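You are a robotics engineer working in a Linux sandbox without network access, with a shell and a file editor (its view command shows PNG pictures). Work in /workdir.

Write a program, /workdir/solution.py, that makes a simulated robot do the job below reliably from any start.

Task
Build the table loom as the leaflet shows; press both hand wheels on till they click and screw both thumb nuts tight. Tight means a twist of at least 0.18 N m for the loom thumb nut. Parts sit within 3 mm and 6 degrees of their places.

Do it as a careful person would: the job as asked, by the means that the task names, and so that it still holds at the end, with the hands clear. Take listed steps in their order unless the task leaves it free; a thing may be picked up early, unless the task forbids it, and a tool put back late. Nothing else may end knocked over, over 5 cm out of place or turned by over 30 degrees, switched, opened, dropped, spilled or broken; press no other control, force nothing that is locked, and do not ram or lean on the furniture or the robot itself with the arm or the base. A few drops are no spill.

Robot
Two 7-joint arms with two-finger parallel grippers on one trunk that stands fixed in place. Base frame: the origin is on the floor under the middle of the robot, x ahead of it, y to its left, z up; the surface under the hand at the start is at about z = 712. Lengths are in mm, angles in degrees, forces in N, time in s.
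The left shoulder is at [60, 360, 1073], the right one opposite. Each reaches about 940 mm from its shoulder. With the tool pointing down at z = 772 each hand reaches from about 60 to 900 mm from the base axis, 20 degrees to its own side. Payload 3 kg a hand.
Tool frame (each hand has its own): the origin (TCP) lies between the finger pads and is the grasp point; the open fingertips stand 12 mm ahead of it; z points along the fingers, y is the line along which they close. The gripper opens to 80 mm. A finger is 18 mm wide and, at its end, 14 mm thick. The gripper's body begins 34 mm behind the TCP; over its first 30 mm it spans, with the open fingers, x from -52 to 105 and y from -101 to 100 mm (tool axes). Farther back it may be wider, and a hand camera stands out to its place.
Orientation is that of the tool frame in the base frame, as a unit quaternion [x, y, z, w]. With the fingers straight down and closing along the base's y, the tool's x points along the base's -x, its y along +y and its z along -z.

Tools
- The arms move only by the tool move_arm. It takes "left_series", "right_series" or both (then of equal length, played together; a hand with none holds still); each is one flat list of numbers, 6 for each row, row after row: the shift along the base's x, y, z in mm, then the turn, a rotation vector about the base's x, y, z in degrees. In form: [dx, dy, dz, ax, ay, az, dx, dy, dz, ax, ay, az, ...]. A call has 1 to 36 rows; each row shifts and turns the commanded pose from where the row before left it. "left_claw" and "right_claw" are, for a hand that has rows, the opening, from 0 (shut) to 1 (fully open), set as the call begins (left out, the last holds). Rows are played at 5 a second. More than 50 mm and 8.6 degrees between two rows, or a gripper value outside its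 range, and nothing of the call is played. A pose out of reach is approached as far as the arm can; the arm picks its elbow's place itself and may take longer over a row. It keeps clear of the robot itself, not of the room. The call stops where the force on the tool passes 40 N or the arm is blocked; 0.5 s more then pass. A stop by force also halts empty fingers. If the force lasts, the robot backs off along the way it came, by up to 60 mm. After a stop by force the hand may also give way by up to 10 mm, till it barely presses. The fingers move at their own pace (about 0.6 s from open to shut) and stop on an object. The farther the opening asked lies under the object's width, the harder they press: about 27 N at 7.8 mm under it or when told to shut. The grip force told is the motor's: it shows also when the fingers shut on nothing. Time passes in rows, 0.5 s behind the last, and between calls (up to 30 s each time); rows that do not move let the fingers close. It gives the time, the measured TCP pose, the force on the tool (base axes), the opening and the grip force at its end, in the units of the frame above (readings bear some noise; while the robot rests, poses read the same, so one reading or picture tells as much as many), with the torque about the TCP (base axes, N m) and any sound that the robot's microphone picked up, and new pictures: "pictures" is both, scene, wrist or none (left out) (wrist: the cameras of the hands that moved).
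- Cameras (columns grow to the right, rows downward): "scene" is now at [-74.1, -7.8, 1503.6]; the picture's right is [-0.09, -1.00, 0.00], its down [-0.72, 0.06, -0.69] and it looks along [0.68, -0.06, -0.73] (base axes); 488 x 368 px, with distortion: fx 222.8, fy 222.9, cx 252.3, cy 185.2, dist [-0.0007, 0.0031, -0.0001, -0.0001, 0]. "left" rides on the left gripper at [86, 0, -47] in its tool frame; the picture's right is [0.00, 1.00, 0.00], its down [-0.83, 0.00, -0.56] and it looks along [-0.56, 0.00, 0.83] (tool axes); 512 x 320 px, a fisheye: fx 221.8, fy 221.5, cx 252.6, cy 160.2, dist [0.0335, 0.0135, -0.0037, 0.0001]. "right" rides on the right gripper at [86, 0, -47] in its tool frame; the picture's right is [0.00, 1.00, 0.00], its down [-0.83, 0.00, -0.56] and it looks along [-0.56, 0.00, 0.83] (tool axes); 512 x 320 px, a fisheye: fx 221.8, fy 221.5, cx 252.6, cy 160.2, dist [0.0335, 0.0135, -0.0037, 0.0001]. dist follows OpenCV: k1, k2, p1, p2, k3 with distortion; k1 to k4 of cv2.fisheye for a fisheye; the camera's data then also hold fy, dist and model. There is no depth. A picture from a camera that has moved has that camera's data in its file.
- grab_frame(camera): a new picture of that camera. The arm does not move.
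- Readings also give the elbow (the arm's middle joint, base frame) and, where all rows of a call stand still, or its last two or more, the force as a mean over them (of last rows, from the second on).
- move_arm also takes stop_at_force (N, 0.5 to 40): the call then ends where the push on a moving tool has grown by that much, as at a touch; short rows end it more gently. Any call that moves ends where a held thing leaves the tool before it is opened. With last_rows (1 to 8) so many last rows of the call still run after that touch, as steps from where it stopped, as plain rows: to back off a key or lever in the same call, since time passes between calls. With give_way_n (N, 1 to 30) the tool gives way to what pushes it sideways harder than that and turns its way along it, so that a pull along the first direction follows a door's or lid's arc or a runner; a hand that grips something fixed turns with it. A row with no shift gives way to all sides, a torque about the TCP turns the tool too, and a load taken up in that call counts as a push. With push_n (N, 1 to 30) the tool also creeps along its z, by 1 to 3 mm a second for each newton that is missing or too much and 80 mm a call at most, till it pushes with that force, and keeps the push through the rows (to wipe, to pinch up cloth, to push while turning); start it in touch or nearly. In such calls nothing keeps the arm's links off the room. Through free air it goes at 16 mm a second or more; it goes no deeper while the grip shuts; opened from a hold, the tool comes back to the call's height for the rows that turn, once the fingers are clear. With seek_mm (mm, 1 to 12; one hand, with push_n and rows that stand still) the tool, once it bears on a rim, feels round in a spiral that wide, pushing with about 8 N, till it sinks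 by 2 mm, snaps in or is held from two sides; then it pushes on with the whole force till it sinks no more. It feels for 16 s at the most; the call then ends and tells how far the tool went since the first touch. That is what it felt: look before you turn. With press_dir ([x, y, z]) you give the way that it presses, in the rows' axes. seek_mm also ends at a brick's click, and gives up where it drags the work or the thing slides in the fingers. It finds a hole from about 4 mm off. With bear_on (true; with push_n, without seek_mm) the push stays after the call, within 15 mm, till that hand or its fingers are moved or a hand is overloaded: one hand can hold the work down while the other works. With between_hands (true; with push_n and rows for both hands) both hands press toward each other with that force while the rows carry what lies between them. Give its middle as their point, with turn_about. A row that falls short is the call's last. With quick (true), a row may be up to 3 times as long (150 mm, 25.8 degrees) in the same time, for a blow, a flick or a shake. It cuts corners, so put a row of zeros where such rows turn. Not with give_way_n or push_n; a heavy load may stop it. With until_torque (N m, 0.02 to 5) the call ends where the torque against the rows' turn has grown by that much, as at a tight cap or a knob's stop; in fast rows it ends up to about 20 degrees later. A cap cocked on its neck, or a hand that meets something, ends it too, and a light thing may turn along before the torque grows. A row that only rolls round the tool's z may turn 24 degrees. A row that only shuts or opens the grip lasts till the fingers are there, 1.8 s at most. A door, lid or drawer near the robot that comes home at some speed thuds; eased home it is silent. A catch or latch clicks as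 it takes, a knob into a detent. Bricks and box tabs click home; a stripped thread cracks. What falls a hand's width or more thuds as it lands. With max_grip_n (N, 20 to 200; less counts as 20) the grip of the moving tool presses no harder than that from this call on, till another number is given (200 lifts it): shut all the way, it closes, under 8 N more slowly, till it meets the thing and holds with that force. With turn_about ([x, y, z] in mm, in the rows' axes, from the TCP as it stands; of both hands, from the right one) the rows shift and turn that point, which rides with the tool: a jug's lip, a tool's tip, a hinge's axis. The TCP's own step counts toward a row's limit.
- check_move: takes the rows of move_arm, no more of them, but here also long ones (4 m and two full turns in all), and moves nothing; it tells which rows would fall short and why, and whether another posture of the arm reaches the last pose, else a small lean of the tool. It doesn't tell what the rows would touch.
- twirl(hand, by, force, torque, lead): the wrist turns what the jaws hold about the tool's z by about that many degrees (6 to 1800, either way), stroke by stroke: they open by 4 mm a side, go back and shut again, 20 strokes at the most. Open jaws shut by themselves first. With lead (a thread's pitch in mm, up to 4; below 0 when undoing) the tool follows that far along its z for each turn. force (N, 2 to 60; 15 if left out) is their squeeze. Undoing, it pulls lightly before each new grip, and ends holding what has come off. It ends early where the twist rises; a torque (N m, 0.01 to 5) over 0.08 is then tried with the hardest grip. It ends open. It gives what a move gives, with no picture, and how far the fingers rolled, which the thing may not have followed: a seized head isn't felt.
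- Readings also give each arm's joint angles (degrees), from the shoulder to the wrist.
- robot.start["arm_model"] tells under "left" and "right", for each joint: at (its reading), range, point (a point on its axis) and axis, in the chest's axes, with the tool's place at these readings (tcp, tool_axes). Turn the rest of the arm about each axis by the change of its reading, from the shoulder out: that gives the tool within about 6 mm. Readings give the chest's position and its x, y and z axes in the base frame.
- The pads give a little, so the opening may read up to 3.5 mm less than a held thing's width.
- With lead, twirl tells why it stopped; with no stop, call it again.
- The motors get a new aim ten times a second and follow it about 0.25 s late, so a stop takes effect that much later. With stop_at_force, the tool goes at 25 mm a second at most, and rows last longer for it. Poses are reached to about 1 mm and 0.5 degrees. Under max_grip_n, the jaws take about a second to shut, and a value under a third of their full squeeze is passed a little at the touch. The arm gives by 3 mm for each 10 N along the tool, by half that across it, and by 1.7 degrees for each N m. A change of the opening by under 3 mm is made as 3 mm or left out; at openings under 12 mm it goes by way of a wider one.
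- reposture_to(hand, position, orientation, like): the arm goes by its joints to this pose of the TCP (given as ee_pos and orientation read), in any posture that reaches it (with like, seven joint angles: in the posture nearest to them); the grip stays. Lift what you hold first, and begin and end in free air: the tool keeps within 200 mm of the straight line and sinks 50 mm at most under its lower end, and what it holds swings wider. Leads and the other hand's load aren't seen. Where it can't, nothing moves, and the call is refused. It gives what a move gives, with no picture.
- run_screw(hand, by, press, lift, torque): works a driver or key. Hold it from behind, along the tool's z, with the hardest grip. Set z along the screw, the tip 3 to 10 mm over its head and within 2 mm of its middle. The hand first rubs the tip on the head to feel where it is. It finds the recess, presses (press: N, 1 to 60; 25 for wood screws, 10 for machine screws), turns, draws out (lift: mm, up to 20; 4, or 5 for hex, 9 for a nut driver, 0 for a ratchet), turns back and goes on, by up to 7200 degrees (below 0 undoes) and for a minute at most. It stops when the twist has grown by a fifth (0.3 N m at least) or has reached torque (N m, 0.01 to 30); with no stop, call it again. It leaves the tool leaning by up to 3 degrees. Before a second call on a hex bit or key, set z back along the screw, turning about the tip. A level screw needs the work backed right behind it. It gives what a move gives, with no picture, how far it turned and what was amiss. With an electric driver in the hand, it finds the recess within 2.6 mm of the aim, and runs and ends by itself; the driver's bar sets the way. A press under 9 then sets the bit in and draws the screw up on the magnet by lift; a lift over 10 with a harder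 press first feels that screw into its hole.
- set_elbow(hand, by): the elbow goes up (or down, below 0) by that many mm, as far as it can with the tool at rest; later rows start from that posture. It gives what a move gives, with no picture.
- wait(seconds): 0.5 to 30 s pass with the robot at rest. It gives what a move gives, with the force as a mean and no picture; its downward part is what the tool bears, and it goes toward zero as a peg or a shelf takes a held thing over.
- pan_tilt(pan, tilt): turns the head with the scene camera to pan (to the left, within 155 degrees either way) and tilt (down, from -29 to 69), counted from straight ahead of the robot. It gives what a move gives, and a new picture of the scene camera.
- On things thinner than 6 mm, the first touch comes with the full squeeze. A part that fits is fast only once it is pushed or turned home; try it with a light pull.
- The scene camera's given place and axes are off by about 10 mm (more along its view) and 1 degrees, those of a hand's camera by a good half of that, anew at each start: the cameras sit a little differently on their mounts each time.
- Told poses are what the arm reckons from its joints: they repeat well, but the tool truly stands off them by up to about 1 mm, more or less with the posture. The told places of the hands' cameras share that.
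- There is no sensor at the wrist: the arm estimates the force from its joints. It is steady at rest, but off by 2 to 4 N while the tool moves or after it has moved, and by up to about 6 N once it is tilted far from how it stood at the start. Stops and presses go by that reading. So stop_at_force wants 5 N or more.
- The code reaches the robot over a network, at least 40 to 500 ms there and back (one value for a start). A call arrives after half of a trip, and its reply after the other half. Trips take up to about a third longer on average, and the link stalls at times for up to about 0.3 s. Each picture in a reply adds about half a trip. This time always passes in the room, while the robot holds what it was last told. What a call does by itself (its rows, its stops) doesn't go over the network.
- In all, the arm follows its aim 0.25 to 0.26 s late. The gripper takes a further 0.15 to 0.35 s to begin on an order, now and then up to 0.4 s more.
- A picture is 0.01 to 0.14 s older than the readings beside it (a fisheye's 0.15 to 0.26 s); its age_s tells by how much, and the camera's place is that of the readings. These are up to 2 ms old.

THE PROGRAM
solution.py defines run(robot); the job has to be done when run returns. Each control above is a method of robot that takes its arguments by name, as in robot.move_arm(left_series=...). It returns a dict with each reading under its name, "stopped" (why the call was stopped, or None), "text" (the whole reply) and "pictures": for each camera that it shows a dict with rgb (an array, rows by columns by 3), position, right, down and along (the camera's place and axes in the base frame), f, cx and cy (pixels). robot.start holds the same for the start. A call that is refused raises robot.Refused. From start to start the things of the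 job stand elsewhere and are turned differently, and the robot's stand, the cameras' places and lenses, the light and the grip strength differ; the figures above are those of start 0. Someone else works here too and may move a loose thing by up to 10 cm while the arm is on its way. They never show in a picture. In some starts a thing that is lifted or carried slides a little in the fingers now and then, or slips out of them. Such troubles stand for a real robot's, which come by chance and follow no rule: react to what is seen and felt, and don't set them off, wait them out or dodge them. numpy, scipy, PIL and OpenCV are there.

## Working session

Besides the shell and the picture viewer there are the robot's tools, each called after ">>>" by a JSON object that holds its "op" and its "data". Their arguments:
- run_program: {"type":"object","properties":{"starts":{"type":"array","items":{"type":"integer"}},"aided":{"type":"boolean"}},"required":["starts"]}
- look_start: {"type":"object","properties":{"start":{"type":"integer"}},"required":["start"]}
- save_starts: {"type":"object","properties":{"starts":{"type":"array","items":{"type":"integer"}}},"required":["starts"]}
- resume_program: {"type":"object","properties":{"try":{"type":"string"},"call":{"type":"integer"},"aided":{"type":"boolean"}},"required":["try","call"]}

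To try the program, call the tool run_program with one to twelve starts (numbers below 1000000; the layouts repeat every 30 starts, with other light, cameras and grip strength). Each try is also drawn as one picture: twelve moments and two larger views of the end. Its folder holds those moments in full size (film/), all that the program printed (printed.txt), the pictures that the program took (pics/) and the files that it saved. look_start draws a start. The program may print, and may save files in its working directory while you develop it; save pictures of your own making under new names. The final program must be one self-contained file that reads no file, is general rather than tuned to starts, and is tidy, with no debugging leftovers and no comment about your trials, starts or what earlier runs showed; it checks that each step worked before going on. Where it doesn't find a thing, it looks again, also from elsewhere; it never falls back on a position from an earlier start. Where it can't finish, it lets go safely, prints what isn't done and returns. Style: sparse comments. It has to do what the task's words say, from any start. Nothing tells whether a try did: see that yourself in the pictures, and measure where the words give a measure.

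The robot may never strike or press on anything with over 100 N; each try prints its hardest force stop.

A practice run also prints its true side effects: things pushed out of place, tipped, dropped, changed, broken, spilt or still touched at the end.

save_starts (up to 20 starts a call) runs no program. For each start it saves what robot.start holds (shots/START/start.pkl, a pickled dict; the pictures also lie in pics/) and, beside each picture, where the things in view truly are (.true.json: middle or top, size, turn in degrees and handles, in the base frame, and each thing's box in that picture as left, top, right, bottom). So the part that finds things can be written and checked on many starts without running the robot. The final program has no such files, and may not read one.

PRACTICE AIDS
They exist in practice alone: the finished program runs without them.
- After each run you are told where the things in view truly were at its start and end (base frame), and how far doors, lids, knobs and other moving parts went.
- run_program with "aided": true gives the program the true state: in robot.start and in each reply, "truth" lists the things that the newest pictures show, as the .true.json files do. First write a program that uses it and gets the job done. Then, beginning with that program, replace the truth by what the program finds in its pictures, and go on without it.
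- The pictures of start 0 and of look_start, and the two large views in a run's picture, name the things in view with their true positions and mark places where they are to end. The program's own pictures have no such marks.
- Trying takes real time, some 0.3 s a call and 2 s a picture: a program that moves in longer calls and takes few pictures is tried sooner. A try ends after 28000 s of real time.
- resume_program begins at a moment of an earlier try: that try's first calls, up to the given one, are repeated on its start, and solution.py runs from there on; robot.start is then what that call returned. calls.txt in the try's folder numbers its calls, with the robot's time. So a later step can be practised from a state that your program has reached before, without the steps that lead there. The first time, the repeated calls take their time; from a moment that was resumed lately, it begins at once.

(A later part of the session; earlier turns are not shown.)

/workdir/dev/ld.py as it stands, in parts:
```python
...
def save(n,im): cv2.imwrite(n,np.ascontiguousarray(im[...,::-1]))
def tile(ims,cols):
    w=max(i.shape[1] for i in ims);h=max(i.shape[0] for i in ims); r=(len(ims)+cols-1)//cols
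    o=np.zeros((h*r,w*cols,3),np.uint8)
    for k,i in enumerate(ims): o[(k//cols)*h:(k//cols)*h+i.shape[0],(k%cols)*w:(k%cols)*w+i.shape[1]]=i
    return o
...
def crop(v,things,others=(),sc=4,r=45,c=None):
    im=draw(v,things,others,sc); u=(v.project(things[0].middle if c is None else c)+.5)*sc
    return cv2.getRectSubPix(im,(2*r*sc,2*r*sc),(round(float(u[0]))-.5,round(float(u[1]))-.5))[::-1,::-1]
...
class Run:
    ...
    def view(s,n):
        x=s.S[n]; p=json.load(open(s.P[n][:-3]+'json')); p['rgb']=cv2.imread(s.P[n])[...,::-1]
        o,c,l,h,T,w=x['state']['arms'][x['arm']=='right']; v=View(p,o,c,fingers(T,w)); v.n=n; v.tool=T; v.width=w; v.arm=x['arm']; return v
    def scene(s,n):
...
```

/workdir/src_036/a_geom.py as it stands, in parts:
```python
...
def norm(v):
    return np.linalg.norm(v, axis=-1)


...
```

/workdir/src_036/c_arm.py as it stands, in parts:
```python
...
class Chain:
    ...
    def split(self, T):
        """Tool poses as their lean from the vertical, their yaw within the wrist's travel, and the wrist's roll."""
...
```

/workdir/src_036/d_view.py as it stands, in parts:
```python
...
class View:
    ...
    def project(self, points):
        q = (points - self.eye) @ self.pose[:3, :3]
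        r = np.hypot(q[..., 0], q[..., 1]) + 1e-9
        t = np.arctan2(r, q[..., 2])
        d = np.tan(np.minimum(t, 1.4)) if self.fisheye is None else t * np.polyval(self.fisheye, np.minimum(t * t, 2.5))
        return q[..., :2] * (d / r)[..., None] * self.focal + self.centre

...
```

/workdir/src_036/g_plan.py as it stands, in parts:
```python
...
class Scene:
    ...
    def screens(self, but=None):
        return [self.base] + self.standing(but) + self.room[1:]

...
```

```bash
cd /workdir && cat src/e_fit.py src/f_find.py
```

```text
# ---------------------------------------------------------------- fitting shapes to pictures

def fingers(pose, width):
    return [Thing("finger", pose @ turn(Z, a) @ shift(0, width / 2, 0), FINGER) for a in (0, 180)]


class Edges:
    """The points on the edges of some things that show in a view."""

    def __init__(self, view, things, others, most=900):
        rows = []
        for k, thing in enumerate(things):
            s = thing.shape
            sight = unit(apply(inv(thing.pose), view.eye) - s.point)
            a, b = (sight * s.n1).sum(1), (sight * s.n2).sum(1)
            i = np.nonzero((a * b < 0) | (s.sharp & (np.minimum(a, b) > 0.12)))[0]
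            R = thing.pose[:3, :3].T
            rows.append(np.c_[apply(thing.pose, s.point[i]), s.tangent[i] @ R * s.pitch, (s.n1 + s.n2)[i] @ R,
                              (a * b)[i] < 0, np.full(len(i), k)])
        rows = np.vstack(rows)
        pixel = view.project(rows[:, :3])
        length = norm(view.project(rows[:, :3] + rows[:, 3:6]) - pixel) * view.frames(pixel)
        spacing = max(2.0, length.sum() / most)
        rows = rows[np.diff(np.cumsum(np.r_[0, length]) // spacing) > 0]
        for group, grow in ((things, -0.15), (others, -0.15), (view.fingers, 1.5)):
            for thing in group:
                rows = rows[~thing.hides(view.eye, rows[:, :3], grow)]
        self.view, self.kinds, self.owner = view, [t.kind for t in things], rows[:, 10].astype(int)
        self.point = rows[:, :3]
        sight = unit(self.point - view.eye)
        out = unit(np.cross(sight, rows[:, 3:6]))
        out *= np.sign((out * rows[:, 6:9]).sum(1))[:, None]
        self.rim = rows[:, 9] > 0
        for k, thing in enumerate(things):
            i = self.rim & (self.owner == k)
            self.rim[i] = ~thing.hides(view.eye, (self.point + out + 2 * thing.shape.radius * sight)[i], 0)
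        self.pixel = view.project(self.point)
        slopes = np.stack([view.project(self.point + 0.1 * e) - self.pixel for e in np.eye(3)], 2) * 10
        self.along = unit((slopes @ rows[:, 3:6, None])[..., 0])
        across = self.along[:, ::-1] * (1, -1)
        self.across = across * np.where((across * (slopes @ out[..., None])[..., 0]).sum(1) < 0, -1, 1)[:, None]
        self.rate = (self.across[:, None] @ slopes)[:, 0]

    def jacobian(self, frame):
        """How far each point goes outward in the picture for a small move in the given frame."""
        rate = self.rate @ frame[:3, :3]
        return np.c_[rate, np.radians(np.cross(apply(inv(frame), self.point), rate))]

    def profiles(self, offsets, exact=False):
        """At each offset outward of each point: how strong an edge is there, and how much the own colour ends."""
        if not len(self.point):
            return np.zeros((2, 0, len(offsets)))
        pace = offsets[1] - offsets[0]
        pixels = self.pixel[:, None] + offsets[:, None] * self.across[:, None]
        colours = sum(sample(self.view.image, pixels + t * self.along[:, None], cv2.INTER_CUBIC) for t in (-1.1, 0, 1.1))
        shades = np.maximum(colours / 3, 0) + 18
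        # Logarithms treat light and shade alike, but shift an edge toward its darker side.
        shades = shades ** 1.6 / (1.5 * (shades ** 1.6).mean(1, keepdims=True)) if exact else np.log(shades)
        strength = norm(gaussian_filter1d(shades, 0.7 / pace, axis=1, order=1, mode="nearest")) / pace
        own = np.zeros(strength.shape)
        for k in np.unique(self.owner):
            mask = self.view.mask(*COLOURS.get(self.kinds[k], ("wood",)))
            own[self.owner == k] = sample(mask, pixels[self.owner == k])
        ends = -gaussian_filter1d(own, 1.8 / pace, axis=1, order=1, mode="nearest") * 2.5 * 1.8 / pace
        return strength, ends * self.rim[:, None]


DICE = np.random.default_rng(0).standard_normal((1500, 6))
DICE[0] = 0
FAINT, SWELL, WEIGHT = 0.09, 0.4, 0.5


def rough_move(edges, frame, spread, tries):
    """The move within the spread that lays the edges best onto the pictures, and its score."""
    J = np.vstack([e.jacobian(frame) for e in edges]) * spread
    reach = int(np.clip(2.5 * np.percentile(norm(J), 90) + 4, 6, 40))
    strength, ends = np.concatenate([e.profiles(np.arange(-reach, reach + 1.0)) for e in edges], 1)
    merit = gaussian_filter1d(strength ** 2 / (strength ** 2 + FAINT ** 2), 0.7, axis=1) * 0.5 + ends
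    merit[:, [0, -1]] = 0
    best, rows = np.zeros(6), np.arange(len(J))[:, None]
    for scale, count in ((1.1, tries), (0.45, tries // 3), (0.2, tries // 4), (0.08, tries // 4)):
        moves = best + scale * DICE[:count] * (np.array(spread) > 0)
        score = merit[rows, np.clip(J @ moves.T + reach + 0.5, 0, 2 * reach).astype(int)].mean(0)
        score -= 0.003 * (moves ** 2).sum(1)
        best = moves[score.argmax()]
    return best * spread, score.max()


class Fit:
    """Moves things as one body, by about `spread` in the axes of `frame`, so that their edges match the views."""

    def __init__(self, views, things, others, frame, spread, tries=400, rounds=(3.0, 2.0, 1.5)):
        spread = np.array(spread, float)
        self.step, self.support, self.count, self.information = np.zeros(6), 0.0, 0, np.zeros((6, 6))
        self.frame, self.score = frame, 0.0
        middles = np.array([t.middle for t in things])
        girth = max(t.shape.radius for t in things) + 2 * spread[:3].max()
        screens = [[t for t in others if t.hides(view.eye, middles, girth).any()] for view in views]
        for reach in (None,) * (tries > 0) + rounds:
            moved = [t.at(self.move @ t.pose) for t in things]
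            edges = [Edges(view, moved, screen) for view, screen in zip(views, screens)]
            self.count = sum(len(e.point) for e in edges)
            if self.count < 12:
                self.support = self.score = 0.0
                return
            if reach is None:
                self.step, self.score = rough_move(edges, frame, spread, tries)
            else:
                self.refine(edges, spread, reach)

    @property
    def move(self):
        return self.frame @ small(self.step) @ inv(self.frame)

    def refine(self, edges, spread, reach):
        offsets = np.arange(-7, 7.1, 0.5)
        J = np.vstack([e.jacobian(self.frame @ shift(self.step[:3])) for e in edges])
        strength, ends = np.concatenate([e.profiles(offsets, True) for e in edges], 1)
        a, b, c = strength[:, :-2], strength[:, 1:-1], strength[:, 2:]
        place = offsets[1:-1] + 0.25 * (c - a) / np.maximum(2 * b - a - c, 1e-9)
        merit = (b > a) * (b >= c) * b ** 2 / (b ** 2 + FAINT ** 2) * np.maximum(0.5 + ends[:, 1:-1], 0.1)
        # A seventh unknown lets all outlines swell a little, so that blur is not taken for nearness.
        J = np.c_[J, np.concatenate([e.rim for e in edges])]
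        prior, change = 1 / np.r_[spread ** 2 + 1e-8, SWELL ** 2], np.zeros(7)
        for width in np.linspace(reach / 2, reach / 3, 4):
            miss = np.clip(place - (J @ change)[:, None], -9, 9)
            pull = WEIGHT * merit * np.exp(-0.5 * (miss / width) ** 2)
            information = (J.T * pull.sum(1)) @ J
            change += np.linalg.solve(information + np.diag(prior),
                                      J.T @ (pull * miss).sum(1) - prior * (np.r_[self.step, 0] + change))
        self.step, self.information = self.step + change[:6], information[:6, :6] / WEIGHT
        self.support = float((merit * np.exp(-0.5 * (miss / 0.8) ** 2)).max(1).mean())


def calibrate(views, things, kit):
    """The camera's offset on its mount and the kit's frame, from views of things that lie in that frame."""
    offset = np.eye(4)
    slack = np.diag(np.square([0.5, 0.5, 0.5, 0.1, 0.1, 0.1]))
    for spread, tries in (((11, 11, 8, 0.6, 0.6, 1.2), 1500), ((3, 3, 3, 0.4, 0.4, 0.4), 400), ((2, 2, 2, 1, 1, 1), 0)):
        seen = []
        for view in views:
            view.pose = view.told @ offset
            fit = Fit([view], [t.at(kit @ t.pose) for t in things], [], shift(view.eye), spread, tries)
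            doubt = np.linalg.inv(fit.information + 1e-4 * np.eye(6)) * 4 + slack
            seen.append((view.told, inv(kit) @ inv(fit.move) @ view.pose, np.linalg.cholesky(np.linalg.inv(doubt)).T,
                         fit.support))

        def misses(v):
            return np.concatenate([weight @ step(told @ offset @ small(v[:6]), kit @ small(v[6:]) @ camera)
                                   for told, camera, weight, _ in seen]
                                  + [rotvec(kit @ small(v[6:]))[:2] / 0.1, v / 15])

        found = least_squares(misses, np.zeros(12), loss="soft_l1").x
        found = least_squares(misses, found, loss="cauchy", f_scale=2).x
        offset, kit = offset @ small(found[:6]), kit @ small(found[6:])
    for view in views:
        view.pose = view.told @ offset
    return offset, kit, np.median([s[3] for s in seen])

# ---------------------------------------------------------------- finding loose things

# How each kind of small thing may lie: its own direction that points up, and the yaws that tell it apart.
HALF, FULL = range(0, 180, 20), range(0, 360, 20)
RESTS = {
    "key": [(Z, HALF), (X, FULL), (Y, FULL), (unit(X + Z), FULL), (-Z, HALF)],
    "nut": [(Z, [0]), (-Z, [0]), (unit(X + 1.7 * Z), range(0, 360, 45)), (X, HALF)],
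    "shuttle": [(Z, HALF), (unit(Y + 2.5 * Z), FULL), (Y, FULL), (-Z, HALF)],
    "wheel": [(Z, FULL), (X, [0]), (-X, [0])],
}
# The colours that give each kind away, how high they lie and how wide their patch is.
SIGNS = {"key": (("dark",), 14, 7), "nut": (("brass", "yellow"), 9, 7), "shuttle": (("purple",), 16, 4),
         "wheel": (("red",), 15, 9)}


def upright(up):
    return turn(X, 180) if up @ Z < -0.999 else swing(up, Z)


def ground(points):
    """The height of the table, the mat or the base under points in the kit's frame."""
    x, y = points[..., 0], np.abs(points[..., 1])
    on_mat = (x > MAT_X[0]) & (x < MAT_X[1]) & (y < MAT_Y[1])
    return np.where((np.abs(x) < 75) & (y < 125), 0, np.where(on_mat, MAT_Z, TABLE_Z))


def votes(views, points, colours, things):
    """For each point of a lattice the share of the views that show one of the colours there."""
    yes, total = 0, 0.3
    for view in views:
        pixels, seen = view.sees(points, things)
        weight = seen * (250 / norm(points - view.eye)) ** 2
        yes, total = yes + weight * sample(view.mask(*colours), pixels), total + weight
    return (yes / total).astype(np.float32)


def spots(kind, views, kit, things):
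    """Where things of this kind may lie, the likeliest place first."""
    colours, height, size = SIGNS[kind]
    cell = 2.5
    points = lattice(np.arange(-232, 230, cell), np.arange(-520, 520, cell), 0)
    points[..., 2] = cv2.blur(ground(points), (7, 7)) + height
    points = apply(kit, points)
    share = votes(views, points, colours, things) ** 2
    blob = cv2.GaussianBlur(share, (0, 0), size / cell) - 0.7 * cv2.GaussianBlur(share, (0, 0), 3 * size / cell)
    peaks = np.argwhere((blob == cv2.dilate(blob, np.ones((15, 15)))) & (blob > 0.04))
    return sorted(((blob[i, j], points[i, j]) for i, j in peaks), key=lambda p: -p[0])


def track(views, thing, others, spread, tries=400, frame=None):
    """The thing as the views show it near its present pose, and a mark for the match (about 0 to 2)."""
    fit = Fit(views, [thing], others, shift(thing.middle) if frame is None else frame, spread, tries)
    thing, mark = thing.at(fit.move @ thing.pose), fit.support + fit.score
    for view in views if thing.kind == "shuttle" else []:
        face = np.sign(thing.pose[:3, 2] @ (view.eye - thing.middle))
        yarn = sample(view.mask("purple"), view.project(apply(thing.pose, 8 * face * Z))[None, None]).item()
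        mark += (0.4 * face * yarn - 0.3) / len(views)
    return thing, mark


def settled(thing, kit):
    """The thing laid flat on the ground, if it nearly lies so."""
    ups = [s * up for up, _ in RESTS[thing.kind] if np.abs(up).max() == 1 for s in (1, -1)]
    up = thing.pose[:3, :3] @ min(ups, key=lambda up: angle(up, thing.pose[2, :3]))
    pose = shift(thing.middle) @ swing(up, Z) @ shift(-thing.middle) @ thing.pose
    corners = apply(inv(kit) @ pose, thing.shape.corners)
    lifts = np.unique(ground(corners)) - corners[:, 2].min()
    lift = lifts[np.abs(lifts).argmin()]
    return thing.at(shift(lift * Z) @ pose) if angle(up, Z) < 12 and abs(lift) < 4 else None


def wrong_face(view, wheel):
    """Whether the view shows a hole where the wheel's blank face should be, or the other way round."""
    front = unit(apply(inv(wheel.pose), view.eye))[0]
    hub, rim = (np.median(sample(view.image, view.project(apply(wheel.pose, lathe(0, (8 * np.sign(front), r)))[None]))[..., 0])
                for r in (2, 12))
    return abs(front) > 0.3 and (hub < 0.75 * rim) != (front > 0)


def misfit(thing, views, kit, resting=False):
    """What a pose loses of its mark for reaching into the ground, hovering instead of resting or showing a wrong face."""
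    corners = apply(inv(kit) @ thing.pose, thing.shape.corners)
    depth = (np.min([ground(corners + 3 * way) for way in (X, -X, Y, -Y)], 0) - corners[:, 2]).max()
    faces = sum(wrong_face(view, thing) for view in views if thing.kind == "wheel")
    return 0.15 * np.clip((abs(depth) if resting else depth) - 1.2, 0, 3) + 0.5 * faces


def alike(a, b):
    """Whether two poses of a thing fill much the same space."""
    p, q = (apply(t.pose, t.shape.corners) for t in (a, b))
    reversed_wheel = a.kind == "wheel" and a.pose[:3, 0] @ b.pose[:3, 0] < 0
    return norm(p[:, None] - q).min(1).max() < 0.25 * a.shape.radius and not reversed_wheel


def identify(kind, spot, views, kit, others):
    """Marks and likely poses for a thing of this kind near a spot, the best first."""
    shape, floor = SHAPES[kind], apply(kit, Z * ground(apply(inv(kit), spot)))[2]
    guesses, found = [], []
    for up, yaws in RESTS[kind]:
        row = []
        for yaw in yaws:
            pose = turn(Z, yaw) @ upright(up) @ shift(-shape.point.mean(0))
            thing = Thing(kind, shift(*spot[:2], floor - apply(pose, shape.corners)[:, 2].min()) @ pose)
            fit = Fit(views, [thing], others, shift(thing.middle), (3, 3, 2, 3, 3, 6), 300, ())
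            row.append((fit.score, thing.at(fit.move @ thing.pose)))
        guesses += sorted(row, key=lambda g: -g[0])[:3]
    for _, thing in sorted(guesses, key=lambda g: -g[0])[:9]:
        thing, mark = track(views, thing, others, (1.5, 1.5, 1.5, 6, 6, 5))
        found.append((mark - 0.15 - misfit(thing, views, kit), thing))
        if thing := settled(thing, kit):
            thing, mark = track(views, thing, others, (1, 1, 0.6, 0.1, 0.1, 3))
            found.append((mark - misfit(thing, views, kit, True), thing))
    return sorted(found, key=lambda f: -f[0])


def footprints(kind, views, kit, things):
    """Rough poses for a large part that lies flat, from the patch of its colour."""
    shape, colours, cell, found = SHAPES[kind], COLOURS.get(kind, ("wood",)), 3.0, []
    points = lattice(np.arange(-232, 230, cell), np.arange(-520, 520, cell), MAT_Z + 15)
    own, green = (votes(views, apply(kit, points), c, things) for c in (colours, ("green",)))
    evidence = own * (ground(points) == MAT_Z if "wood" in colours else 1) - green
    for up, yaw in itertools.product({"beam": [Z], "rod": [Z], "bar": [Z, -Z]}.get(kind, [Y]), range(0, 360, 10)):
        pose, patch = turn(Z, yaw) @ upright(up) @ shift(-shape.middle), np.zeros((101, 101), np.float32)
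        for piece in shape.pieces:
            cv2.fillConvexPoly(patch, cv2.convexHull((apply(pose, piece)[:, 1::-1] / cell + 50.5).astype(np.int32)), 1)
        score = cv2.filter2D(evidence, -1, 2 * patch - cv2.dilate(patch, np.ones((5, 5))))
        place = points[np.unravel_index(score.argmax(), score.shape)]
        found.append((score.max(), Thing(kind, kit @ shift(place - 4 * Z) @ pose)))
    return [thing for _, thing in sorted(found, key=lambda f: -f[0])[:8]]


def home_in(views, thing, others):
    """The mark and the pose of a large part whose place is only roughly known."""
    for spread in (8, 4, 1.5):
        thing, mark = track(views, thing, others, np.full(6, spread), 1500)
    return mark, thing


def bystanders(views, kit, things):
    """Blocks that stand for the leaflet, which leans back, and for books or the like beside the mat."""
    cell, found = 2.5, []
    floor = lattice(np.arange(-200, 400, cell), np.arange(-680, 680, cell), TABLE_Z + 4)
    off_mat = ground(floor) == TABLE_Z
    for colours, lean in ((("white", "cream", "dark"), 28), (("maroon", "red", "blue"), 0)):
        share = cv2.blur(votes(views, apply(kit, floor), colours, things), (3, 3))
        patch = cv2.morphologyEx(((share > 0.45) & off_mat).astype(np.uint8), cv2.MORPH_CLOSE, np.ones((5, 5)))
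        for outline in cv2.findContours(patch, cv2.RETR_EXTERNAL, cv2.CHAIN_APPROX_NONE)[0]:
            if cv2.contourArea(outline) * cell ** 2 < 5000:
                continue
            rim = floor[outline[:, 0, 1], outline[:, 0, 0]]
            away = heading(rim.mean(0) - np.clip(rim.mean(0), (MAT_X[0], MAT_Y[0], 0), (MAT_X[1], MAT_Y[1], 0)))
            lines = []
            for yaw in np.arange(away - 35, away + 35, 0.5):
                x = apply(turn(Z, -yaw), rim)[:, 0]
                lines += [((np.abs(x - d) < 2.5).sum(), yaw, d) for d in x.min() + np.arange(0, 50, 1.0)]
            _, yaw, distance = max(lines)
            frame = turn(Z, yaw) @ shift(distance + cell, 0, TABLE_Z)
            x, y, _ = apply(inv(frame), rim).T
            ends = y[np.abs(x) < 12].min() - 3, y[np.abs(x) < 12].max() + 3
            frame = kit @ frame @ turn(Y, lean)
            wall = lattice(np.arange(56, 300, 2.0), np.linspace(*ends, 20)[4:-4], 130)[..., ::-1]
            height = 330
            for view in [] if lean else views:
                pixels, seen = view.sees(apply(frame, wall), things)
                clear = (seen & (sample(view.mask(*colours), pixels) < 0.3)).mean(1) > 0.8
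                height = wall[clear, 0, 2].min(initial=height)
            found.append(Thing("bystander", frame, Shape([box((0 if lean else -10, 200), ends, (0, height))], 50)))
    return found
```

```bash
cd /workdir && W=190 ./L 036_start200 478 492 | head -30; sed -n '1,40p' dev/ld.py; cat src/d_view.py | sed -n '1,134p'
```

```text
478 carry bar[-172.7 30.6 -0.8] (bar)
478 inspect bar[-172.7 30.6 -0.8]
482 track bar (v482) mark 2.01 [-0.4 -0.3 -0.1 -0.2 -1.5 0] 
484 track bar (v482,v484) mark 1.91 [0.2 -0.4 -0.3 -0.1 0.2 0.1] 
484 inspect -> bar[-172.6 30.2 -1.1] up[0 0 -1.0]
484 plan -> NONE
484 slide_heddles bar[-172.6 30.2 -1.1]
484 !! TROUBLE no way to take the bar
484 ===== bar
484 carry bar[-172.6 30.2 -1.1] (bar)
484 inspect bar[-172.6 30.2 -1.1]
486 track bar (v486) mark 1.85 [-0.3 0.2 0.3 -0.6 -1.5 -0.5] 
488 track bar (v486,v488) mark 1.59 [-1.0 0.5 0 0.3 -1.8 -0.2] 
488 inspect -> bar[-173.5 30.7 -1.1] up[0 0 -1.0]
488 plan -> NONE
488 slide_heddles bar[-173.5 30.7 -1.1]
488 !! TROUBLE no way to take the bar
488 ===== bar
488 carry bar[-173.5 30.7 -1.1] (bar)
488 inspect bar[-173.5 30.7 -1.1]
490 track bar (v490) mark 1.40 [-0.2 -0.4 -0.3 0.5 -0.6 -0.3] 
492 track bar (v490,v492) mark 1.58 [0.8 -0.9 -0.1 0 0 0.2] 
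492 inspect -> bar[-172.7 29.8 -1.2] up[0 0 -1.0]
492 plan -> NONE
492 slide_heddles bar[-172.7 29.8 -1.2]
492 !! TROUBLE no way to take the bar
492 ===== bar
492 carry bar[-172.7 29.8 -1.2] (bar)
492 inspect bar[-172.7 29.8 -1.2]
import os,glob,pickle,time,sys; os.chdir('/workdir')
for f in sorted(glob.glob('src/*.py'))+['dev/am.py']: exec(compile(open(f).read(),f,'exec'))
np.set_printoptions(precision=2,suppress=True,linewidth=170)
def save(n,im): cv2.imwrite(n,np.ascontiguousarray(im[...,::-1]))
def tile(ims,cols):
    w=max(i.shape[1] for i in ims);h=max(i.shape[0] for i in ims); r=(len(ims)+cols-1)//cols
    o=np.zeros((h*r,w*cols,3),np.uint8)
    for k,i in enumerate(ims): o[(k//cols)*h:(k//cols)*h+i.shape[0],(k%cols)*w:(k%cols)*w+i.shape[1]]=i
    return o
def spose(s):
    st=s['state']; n=s['cam']; T=shift(st[n+'_ee_pos']); T[:3,:3]=Rotation.from_quat(st[n+'_orientation']).as_matrix(); return T
def mkview(s,offset=np.eye(4),cast=np.zeros(3)): return View(s,offset,cast,fingers(spose(s),s['state'][s['cam']+'_width']))
def draw(v,things,others=(),sc=2,gamma=.75,most=4000):
    im=cv2.resize((255*(v.image/255.)**gamma).astype(np.uint8),None,fx=sc,fy=sc,interpolation=cv2.INTER_CUBIC)
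    if things:
        e=Edges(v,things,others,most)
        for u,r in zip((e.pixel+.5)*sc,e.rim):
            if sc>2: cv2.circle(im,(int(u[0]),int(u[1])),1,(0,255,0) if r else (255,0,255),-1)
            else: im[int(u[1]),int(u[0])]=(0,255,0) if r else (255,0,255)
    return im
def crop(v,things,others=(),sc=4,r=45,c=None):
    im=draw(v,things,others,sc); u=(v.project(things[0].middle if c is None else c)+.5)*sc
    return cv2.getRectSubPix(im,(2*r*sc,2*r*sc),(round(float(u[0]))-.5,round(float(u[1]))-.5))[::-1,::-1]
I=np.eye(4)
def kitthings(K): return [t.at(K@t.pose) for t in [Thing('mat',I,MAT),Thing('base',I,BASE)]+[Thing('holder',I,h) for h in HOLDERS]+[Thing(k,T) for k,T in NESTS]]
def survey14(n):
    d=f'runs/014_start{n}'; cal=pickle.load(open('dev/cal14.pkl','rb')); S=pickle.load(open(d+'/shots.pkl','rb')); V=[]
    for h in('left','right'):
        v=[mkview(s,cal[d,h][0]) for s in S if s['cam']==h]; c=colour_cast(v)
        for x in v: x.cast=c
        V+=v
    tr=list({(t['name'],tuple(t['centre'])):t for s in S[1:] for t in s['truth']}.values())
    return V,stepped(cal[d,'left'][1],step(cal[d,'left'][1],cal[d,'right'][1])/2),tr
N14=(0,1,2,3,4,5,9,13,15,18,20,25)
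class FakeRobot:
    def __init__(s,n): s.start=pickle.load(open(f'shots/{n}/start.pkl','rb'))
def mkarms(n=0):
    L=Link(FakeRobot(n)); return [Arm(L,'left'),Arm(L,'right')]
def desc(m,th,sc):
    if not m: return 'NONE'

# ---------------------------------------------------------------- pictures

# Each colour: its tints, how far they stray, and its least and most brightness, with the mat as the standard.
MAT_TINTS = np.array([0.37, -0.02, 4.0])
PALETTE = {
    "green": (0.36, -0.05, 0.10, 0.10, 0, 9),
    "wood": (-0.26, -0.37, 0.11, 0.12, 0, 9),
    "dark": (0.0, -0.01, 0.09, 0.08, 0, 4.5),
    "white": (-0.02, -0.04, 0.09, 0.08, 4.5, 9),
    "cream": (-0.06, -0.17, 0.06, 0.06, 4.3, 9),
    "blue": (0.5, 0.5, 0.18, 0.14, 0, 9),
    "yellow": (-0.21, -1.45, 0.10, 0.25, 0, 9),
    "brass": (-0.23, -0.88, 0.11, 0.18, 0, 9),
    "red": (-0.95, -0.16, 0.2, 0.12, 0, 9),
    "purple": (-0.55, 0.5, 0.22, 0.2, 0, 9),
    "maroon": (-0.4, -0.06, 0.15, 0.08, 0, 4.3),
}
COLOURS = {"mat": ("green",), "key": ("dark",), "nut": ("brass", "yellow"), "wheel": ("red",),
           "blue heddle": ("blue",), "yellow heddle": ("brass", "yellow"), "beam": ("cream", "wood"),
           "shuttle": ("wood", "purple", "cream"), "bar": ("wood", "maroon")}


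class View:
    """A picture with its camera. `offset` corrects the camera's told place on its mount, `cast` its colours."""

    def __init__(self, picture, offset=np.eye(4), cast=np.zeros(3), fingers=()):
        self.image, self.cast, self.masks = np.array(picture["rgb"], np.float32), cast, {}
        self.told = shift(picture["position"])
        self.told[:3, :3] = Rotation.from_matrix(np.array([picture[k] for k in ("right", "down", "along")]).T).as_matrix()
        self.pose = self.told @ offset
        self.focal = np.array([picture["f"], picture.get("fy", picture["f"])])
        self.centre = np.array([picture["cx"], picture["cy"]]) - 0.5
        self.fisheye = np.r_[picture["dist"][::-1], 1] if "fisheye" in str(picture.get("model")) else None
        self.fingers = list(fingers)

    @property
    def eye(self):
        return self.pose[:3, 3]

    def project(self, points):
        q = (points - self.eye) @ self.pose[:3, :3]
        r = np.hypot(q[..., 0], q[..., 1]) + 1e-9
        t = np.arctan2(r, q[..., 2])
        d = np.tan(np.minimum(t, 1.4)) if self.fisheye is None else t * np.polyval(self.fisheye, np.minimum(t * t, 2.5))
        return q[..., :2] * (d / r)[..., None] * self.focal + self.centre

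    def frames(self, pixels, rim=3):
        inside = ((pixels > rim) & (pixels < np.array(self.image.shape[1::-1]) - 1 - rim)).all(-1)
        return inside if self.fisheye is None else inside & (norm(pixels - self.centre) < 250 - rim)

    def mask(self, *colours):
        """For each pixel, how likely it is of one of these colours."""
        if colours not in self.masks:
            u, v, w = np.moveaxis(tints(self.image) - self.cast.astype(np.float32), 2, 0)
            odds = {name: (1 + ((u - u0) / du) ** 2 / 6 + ((v - v0) / dv) ** 2 / 6
                           + 8 * (w - np.clip(w, low, high)) ** 2) ** -5 / (du * dv) ** 0.5
                    for name, (u0, v0, du, dv, low, high) in PALETTE.items()}
            self.masks[colours] = sum(odds[name] for name in colours) / sum(odds.values())
        return self.masks[colours]

    def depths(self, things):
        """For each pixel roughly how far away the nearest of the things is."""
        depth = np.full(self.image.shape[:2], FAR, np.float32)
        pieces = [apply(t.pose, p) for t in things for p in t.shape.skins]
        for distance, piece in sorted(((norm(p - self.eye).min(), p) for p in pieces), key=lambda a: -a[0]):
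            piece = piece[(piece - self.eye) @ self.pose[:3, 2] > 0]
            if len(piece) > 2:
                outline = cv2.convexHull((8 * self.project(piece)).astype(np.int32))
                cv2.fillConvexPoly(depth, outline, distance, shift=3)
        return depth

    def sees(self, points, things):
        """The pixels of a lattice of points, and which of the points are in plain sight."""
        pixels = self.project(points)
        front = sample(cv2.erode(self.depths(things + self.fingers), np.ones((5, 5))), pixels, cv2.INTER_NEAREST)
        return pixels, self.frames(pixels) & (norm(points - self.eye) < front)


FAR = 1e4


def sample(image, pixels, how=cv2.INTER_LINEAR):
    return cv2.remap(image, pixels.astype(np.float32), None, how, borderMode=cv2.BORDER_REPLICATE)


def tints(image):
    """Per pixel the logarithms of green over red, of blue over green and of brightness."""
    r, g, b = np.moveaxis(np.log(cv2.GaussianBlur(image, (0, 0), 0.8) + 4), 2, 0)
    return np.dstack([g - r, b - g, (r + g + b) / 3])


def colour_cast(views):
    t = np.vstack([tints(view.image)[::3, ::3].reshape(-1, 3) for view in views])
    green = (t[:, 0] > 0.18) & (t[:, 0] - t[:, 1] > 0.25) & (t[:, 1] > -0.3) & (t[:, 2] > 2.5)
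    return np.median(t[green], 0) - MAT_TINTS


def lattice(xs, ys, z):
    return np.stack(np.broadcast_arrays(xs[:, None], ys[None, :], z), -1).astype(float)


def find_mat(views, table_z):
    """The kit's rough frame from the green mat with the brown base on it, and how well that fits (0 to 1)."""
    cell = 6.0
    floor = lattice(np.arange(-200, 1500, cell), np.arange(-1100, 1100, cell), table_z + MAT_Z - TABLE_Z)
    green, brown = np.zeros((2,) + floor.shape[:2], bool)
    for view in views:
        pixels = view.project(floor)
        u, v, _ = np.moveaxis(sample(tints(view.image), pixels), 2, 0)
        green |= view.frames(pixels) & (u > 0.2) & (u - v > 0.2) & (v > -0.35)
        brown |= view.frames(pixels) & (u < -0.1)
    evidence = np.where(green, 1, -1.0 * brown).astype(np.float32)
    around = np.arange(-480, 481, cell)
    best = []
    for yaw in range(-60, 61, 2):
        x, y, _ = np.moveaxis(apply(turn(Z, -yaw), lattice(around, around, 0)), 2, 0)
        out = np.maximum(np.maximum(MAT_X[0] - x, x - MAT_X[1]), np.abs(y) - MAT_Y[1])
        pattern = np.where((out < 0) & ((np.abs(x) > 75) | (np.abs(y) > 125)), 1, -1.0 * (out < 40)).astype(np.float32)
        score = cv2.matchTemplate(evidence, pattern, cv2.TM_CCORR) / np.abs(pattern).sum()
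        i, j = np.array(np.unravel_index(score.argmax(), score.shape)) + len(around) // 2
        best.append((score.max(), yaw, i, j))
    score, yaw, i, j = max(best)
    return shift(floor[i, j] - MAT_Z * Z) @ turn(Z, yaw), score


EYE = np.array([86.0, 0.0, -47.0])
GAZE = 28.0


def facing(target, yaw, tilt, distance):
    """The tool pose whose camera sees the target clear of the fingers, `tilt` off the vertical."""
    T = tool(target, yaw, tilt - GAZE)
    return T @ shift(-EYE - distance * apply(turn(Y, -GAZE), Z))
```

```bash
cd /workdir && sed -n '40,80p' dev/ld.py; cat dev/t33.py; ls runs/036_start200/pics | tail -3
```

```text
    if not m: return 'NONE'
    A=th.pose@m.reach; B=sc.kit@m.goal@m.hold; c=m.arm.chain
    return '%s c%.1f w%d o%d pick(l%d y%d m%d) put(l%d y%d m%d) hold%s %s'%(m.arm.name[0],m.cost,m.width,m.opening,leaning(A),c.split(A)[1],c.solve([A])[1][0],leaning(B),c.split(B)[1],c.solve([B])[1][0],m.hold[:3,3].round(),m.seat or ('stage',m.goal[:3,3].round().tolist(),round(angle(m.goal[:3,2],Z))))
import json
class Run:
    def __init__(s,d):
        s.d='runs/'+d; s.S={x['n']:x for x in pickle.load(open(s.d+'/snaps.pkl','rb'))[0]}; s.start=int(d.split('start')[1])
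        P=sorted(glob.glob(s.d+'/pics/*.png'),key=lambda f:int(os.path.basename(f).split('_')[0])); P=[p for p in P if 'scene' not in p and not os.path.basename(p).startswith('000')]
        s.P=dict(zip(sorted(s.S),P[len(P)-len(s.S):]))
    def view(s,n):
        x=s.S[n]; p=json.load(open(s.P[n][:-3]+'json')); p['rgb']=cv2.imread(s.P[n])[...,::-1]
        o,c,l,h,T,w=x['state']['arms'][x['arm']=='right']; v=View(p,o,c,fingers(T,w)); v.n=n; v.tool=T; v.width=w; v.arm=x['arm']; return v
    def scene(s,n):
        S=s.S[n]['state']; sc=Scene(S['kit'],mkarms(s.start%30)); sc.parts=[]
        for k,p,su,h in S['parts']: t=Thing(k,p); t.sure=su; t.handled=h; sc.parts.append(t)
        sc.room=[Thing(k,p,Shape(pc,500 if k=='table' else 50)) for k,p,pc in S['room']]
        for x,(i,d,p) in zip(sc.seats,S['seats']): x.part=None if i is None else sc.parts[i]; x.done=d; x.pose=p
        for a,(o,c,l,h,T,w) in zip(sc.arms,S['arms']):
            a.offset=o; a.cast=c; a.load=None if l is None else sc.parts[l]; a.hold=h; a.aim=T
            if a.load: a.load.pose=T@inv(h)
        sc.arm=sc.arms[s.S[n]['arm']=='right']; return sc
def truekit(n): return shift(715,-110-{4:100,13:100,21:100,23:50}.get(n%30,0),732)
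def survey20(d):
    R=Run(d); N=sorted(R.S); n1=N[16]; S=R.S[n1]['state']; V=[]
    for n in N[:16]:
        x=R.S[n]; p=json.load(open(R.P[n][:-3]+'json')); p['rgb']=cv2.imread(R.P[n])[...,::-1]
        k=x['arm']=='right'; o,c=S['arms'][k][:2]; T,w=x['state']['arms'][k][4:]; v=View(p,o,c,fingers(T,w)); v.n=n; V.append(v)
    return V,S['kit'],R
exec(open('/workdir/dev/ld.py').read())
ims=[]
for x in sys.argv[1:]:
    d,ns=x.split(':'); R=Run(d)
    for n in map(int,ns.split(',')):
        im=np.ascontiguousarray(draw(R.view(n),[],sc=1)[::-1,::-1]); cv2.putText(im,d[-3:]+':'+str(n),(5,20),0,.6,(255,255,0),2); ims.append(im)
        print(n,[(t['name'].split()[-1],(np.array(t['centre'])-truekit(R.start)[:3,3]).astype(int).tolist(),t['tilt']) for t in R.S[n]['truth'] if os.environ.get('K','key') in t['name']])
save('tmp/a.png',tile(ims,3))
607_right.png
609_right.json
609_right.png
```

```bash
cd /workdir && export OMP_NUM_THREADS=1 OPENBLAS_NUM_THREADS=1; cat > dev/t36.py <<'EOF'
# t36 kind run:n,n ... crops of a thing
exec(open('/workdir/dev/ld.py').read())
ims=[]; kind=sys.argv[1]; r=int(os.environ.get('R',80)); sc_=int(os.environ.get('SC',2))
for x in sys.argv[2:]:
    d,ns=x.split(':'); R=Run(d)
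    for n in map(int,ns.split(',')):
        v=R.view(n); sc=R.scene(n); T=[t for t in sc.parts if t.kind==kind]
        t=min(T,key=lambda t:norm(v.project(t.middle)-v.centre))
        im=np.ascontiguousarray(crop(v,[t] if os.environ.get('E') else [],sc.screens(t),sc=sc_,r=r,c=t.middle)); cv2.putText(im,d[-3:]+':'+str(n),(5,20),0,.6,(255,255,0),2); ims.append(im)
save('tmp/a.png',tile(ims,4))
EOF
python3 dev/t36.py bar 036_start200:456,482,484,486 036_start202:425,450,452,454
```

```text
(no output)
```

View /workdir/tmp/a.png

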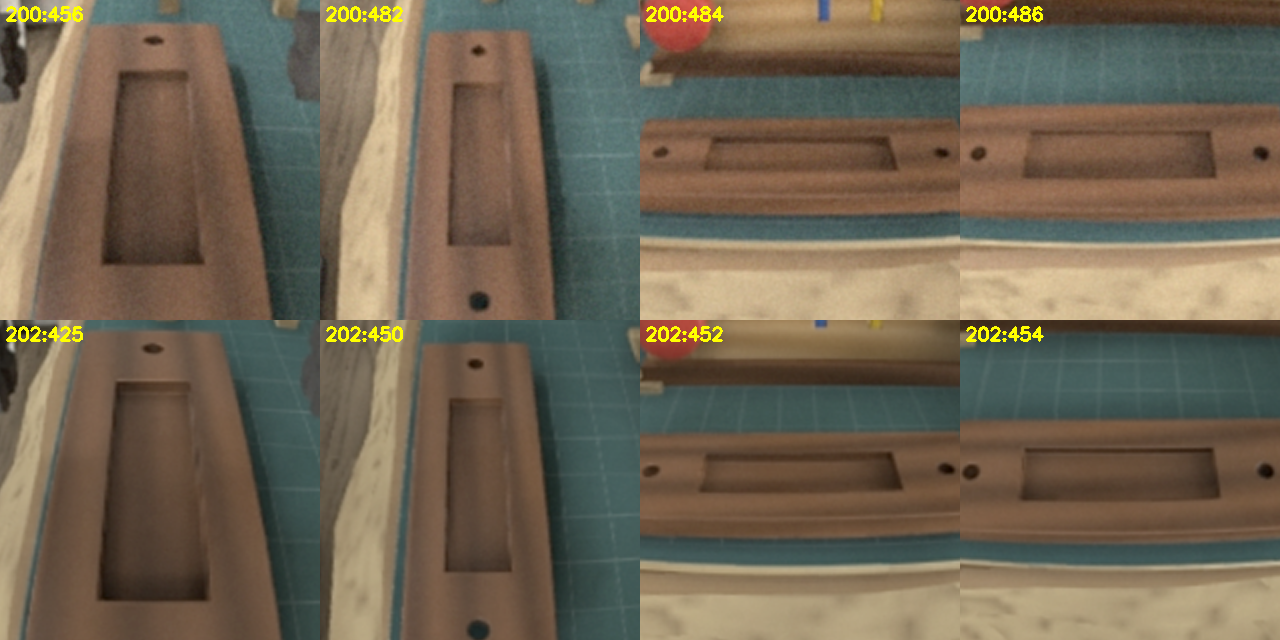

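```bash
cd /workdir && r=036_start203; n=$(grep -m1 "nut does not sit" runs/$r/log.txt | awk '{print $1}'); W=190 ./L $r $((n-75)) $((n+12)) | cut -c1-150 | tail -75
```

```text
550 track bar (v550) mark 1.51 [-0.4 0.7 -0.3 0 0.1 -0.2] 
552 . r [543.3 -130.4 734.5] F [2.2 1.7 -1.1] w 68.0 
554 . r [542.8 -130.3 760.2] F [1.7 2.6 -2.0] w 51.3 
554 put right [0 0 107.0] [0 0 27.0]
557 gauge bar v557 marks 1.16 1.12 1.16 [-0.6 0 0.3 -0.2 -0.1 -0.1]   
559 gauge bar v559 marks 1.09 1.07 1.04 [-0.2 -0.2 0.3 0.1 0 -0.1]   
560 . r [717.5 -159.6 842.4] F [2.2 0.4 -1.7] w 51.3 touch
560 lower -> True miss[0.7 0.6 -0.3 0.1 0.1 0.1]
563 track bar (v563) mark 1.06 [0.7 0.7 0.1 0 0.1 0.2] 
563 track bar (v563) mark 1.07 [0.7 0.7 0.1 -0.1 0.1 0.2] 
563 shows_seated -> True
563 ===== far nut
563 carry nut[-193.3 -225.2 -7.5] (far nut)
563 inspect nut[-193.3 -225.2 -7.5]
567 track nut (v567) mark 1.62 [-2.0 0.5 -0.4 -0.5 1.6 0] 
569 track nut (v567,v569) mark 1.58 [0.2 -0.4 0.6 -1.6 -0.5 0] 
569 identify (v567,v569) nut[-193.1 -225.6 -6.9] mark 1.57 rival 1.09 up [0 0 1.0]
569 inspect -> nut[-193.1 -225.6 -6.9] up[0 0 1.0]
569 plan -> r c1.4 w24 o40 pick(l0 y83 m33) put(l0 y-10 m24) hold[0 0 10.0] far nut
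569 grasp nut[-193.1 -225.6 -6.9] move
571 track nut (v571) mark 1.69 [-0.4 0.3 0 -0.1 0 0.1] 
573 . r [522.6 -383.5 734.8] F [1.2 1.2 -0.3] w 40.0 
575 . r [522.6 -383.6 759.8] F [0.7 1.1 -2.1] w 24.6 
575 put right [60.0 0 124.5] [0 0 11.0]
577 . r [630.6 -287.7 852.9] F [1.2 1.6 -1.2] w 0 the held thing left the tool
577 !! TROUBLE lost the nut
577 ===== far nut
577 search nut nut[-86.2 -129.0 111.2]
581 identify (v579,v581) nut[-96.4 -136.1 -7.8] mark 1.56 rival 1.33 up [0 0 1.0]
581 discover -> nut[-98.2 -288.2 -7.5] nut[-96.4 -136.1 -7.8]
581 straighten
581 carry nut[-96.4 -136.1 -7.8] (far nut)
581 inspect nut[-96.4 -136.1 -7.8]
584 track nut (v584) mark 1.34 [1.9 1.2 -0.9 0 -1.9 0.1] 
588 track nut (v584,v588) mark 1.42 [2.0 0.8 -1.1 2.5 -6.9 0] 
588 identify (v584,v588) nut[-94.4 -135.6 -7.9] mark 1.24 rival 1.23 up [0 0 1.0]
590 track nut (v584,v588,v590) mark 1.48 [-0.7 0.3 -1.5 2.3 -7.7 0.1] 
590 identify (v584,v588,v590) nut[-95.4 -135.6 -8.6] mark 1.31 rival 1.22 up [0 0 1.0]
593 track nut (v584,v588,v590,v593) mark 1.52 [0.8 0.8 -0.3 3.1 -6.5 0.2] 
593 identify (v584,v588,v590,v593) nut[-94.9 -135.0 -8.2] mark 1.40 rival 1.21 up [0 0 1.0]
593 inspect -> nut[-94.9 -135.0 -8.2] up[0 0 1.0]
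593 plan -> r c2.6 w24 o40 pick(l15 y83 m47) put(l14 y-10 m32) hold[-0.5 -2.8 12.6] far nut
593 grasp nut[-94.9 -135.0 -8.2] move
593 wound right False [34.0, 37.0, -31.0, 126.0, 79.0, 34.0, 58.0] [-28.0, 35.0, 28.0, 132.0, 20.0, 8.0, 94.0]
597 track nut (v597) mark 1.37 [0.3 -1.0 -0.1 0 -0.1 0] 
599 . r [620.1 -300.4 737.1] F [0.7 2.2 -1.9] w 39.4 
601 . r [619.8 -299.9 761.6] F [1.9 1.7 -2.1] w 23.2 
601 put right [60.0 0 124.5] [0 0 11.0]
604 gauge nut v604 marks 1.21 1.19 1.34 [-0.8 0.1 -0.3 0 -0.8 0]   
606 gauge nut v606 marks 1.21 1.19 1.35 [-0.4 0 -0.3 0 0.1 0]   
608 . r [772.5 -159.4 864.6] F [-0.5 1.9 -2.3] w 23.2 
608 lower -> True miss[-0.1 -0.6 -5.8 0.1 -0.2 -0.3]
611 track nut (v611) mark 0.61 [-0.9 0 -0.5 -0.3 -0.4 0] 
611 track nut (v611) mark 1.29 [-4.4 0.4 -6.3 2.7 2.6 0] 
611 shows_seated -> False !!
613 track nut (v611,v613) mark 0.63 [-0.2 -0.2 -0.4 -0.3 -0.2 0] 
613 track nut (v611,v613) mark 1.32 [0.4 -1.1 -9.5 -0.8 2.5 0.3] 
613 shows_seated -> False !!
615 track nut (v611,v613,v615) mark 0.64 [1.0 -0.1 -0.4 -0.1 -0.1 -0.1] 
615 track nut (v611,v613,v615) mark 1.30 [0.6 -0.9 -9.6 -1.9 2.3 0.2] 
615 shows_seated -> False !!
615 !! TROUBLE the nut does not sit right
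615 ===== far nut
615 carry nut[60.6 -0.9 114.9] (far nut)
615 inspect nut[60.6 -0.9 114.9]
617 track nut (v617) mark 1.65 [-0.1 0.3 0 1.7 -0.1 -0.1] 
619 track nut (v617,v619) mark 1.56 [-0.4 0.4 -0.4 -0.5 0.7 0] 
619 identify (v617,v619) nut[57.8 0.3 6.5] mark 0.56 rival 0.52 up [0 0 1.0]
619 inspect -> nut[60.1 -0.5 114.6] up[0 -0.1 1.0]
619 plan -> r c2.3 w24 o40 pick(l3 y70 m21) put(l0 y-19 m24) hold[0 0 13.0] far nut
619 grasp nut[60.1 -0.5 114.6] move
621 track nut (v621) mark 1.47 [-0.2 -0.5 -0.1 0 -0.1 0.1] 
623 . r [777.0 -158.6 859.9] F [2.6 0.7 -0.9] w 39.7 
625 . r [777.0 -158.4 885.1] F [0.3 1.3 -3.1] w 23.2 
625 put right [60.0 0 124.5] [0 0 11.0]
```

```bash
cd /workdir && export OMP_NUM_THREADS=1 OPENBLAS_NUM_THREADS=1; R=32 SC=5 python3 dev/t36.py nut 036_start203:567,569,571,584,588,590,593,597,604,613,617,619
```

```text
(no output)
```

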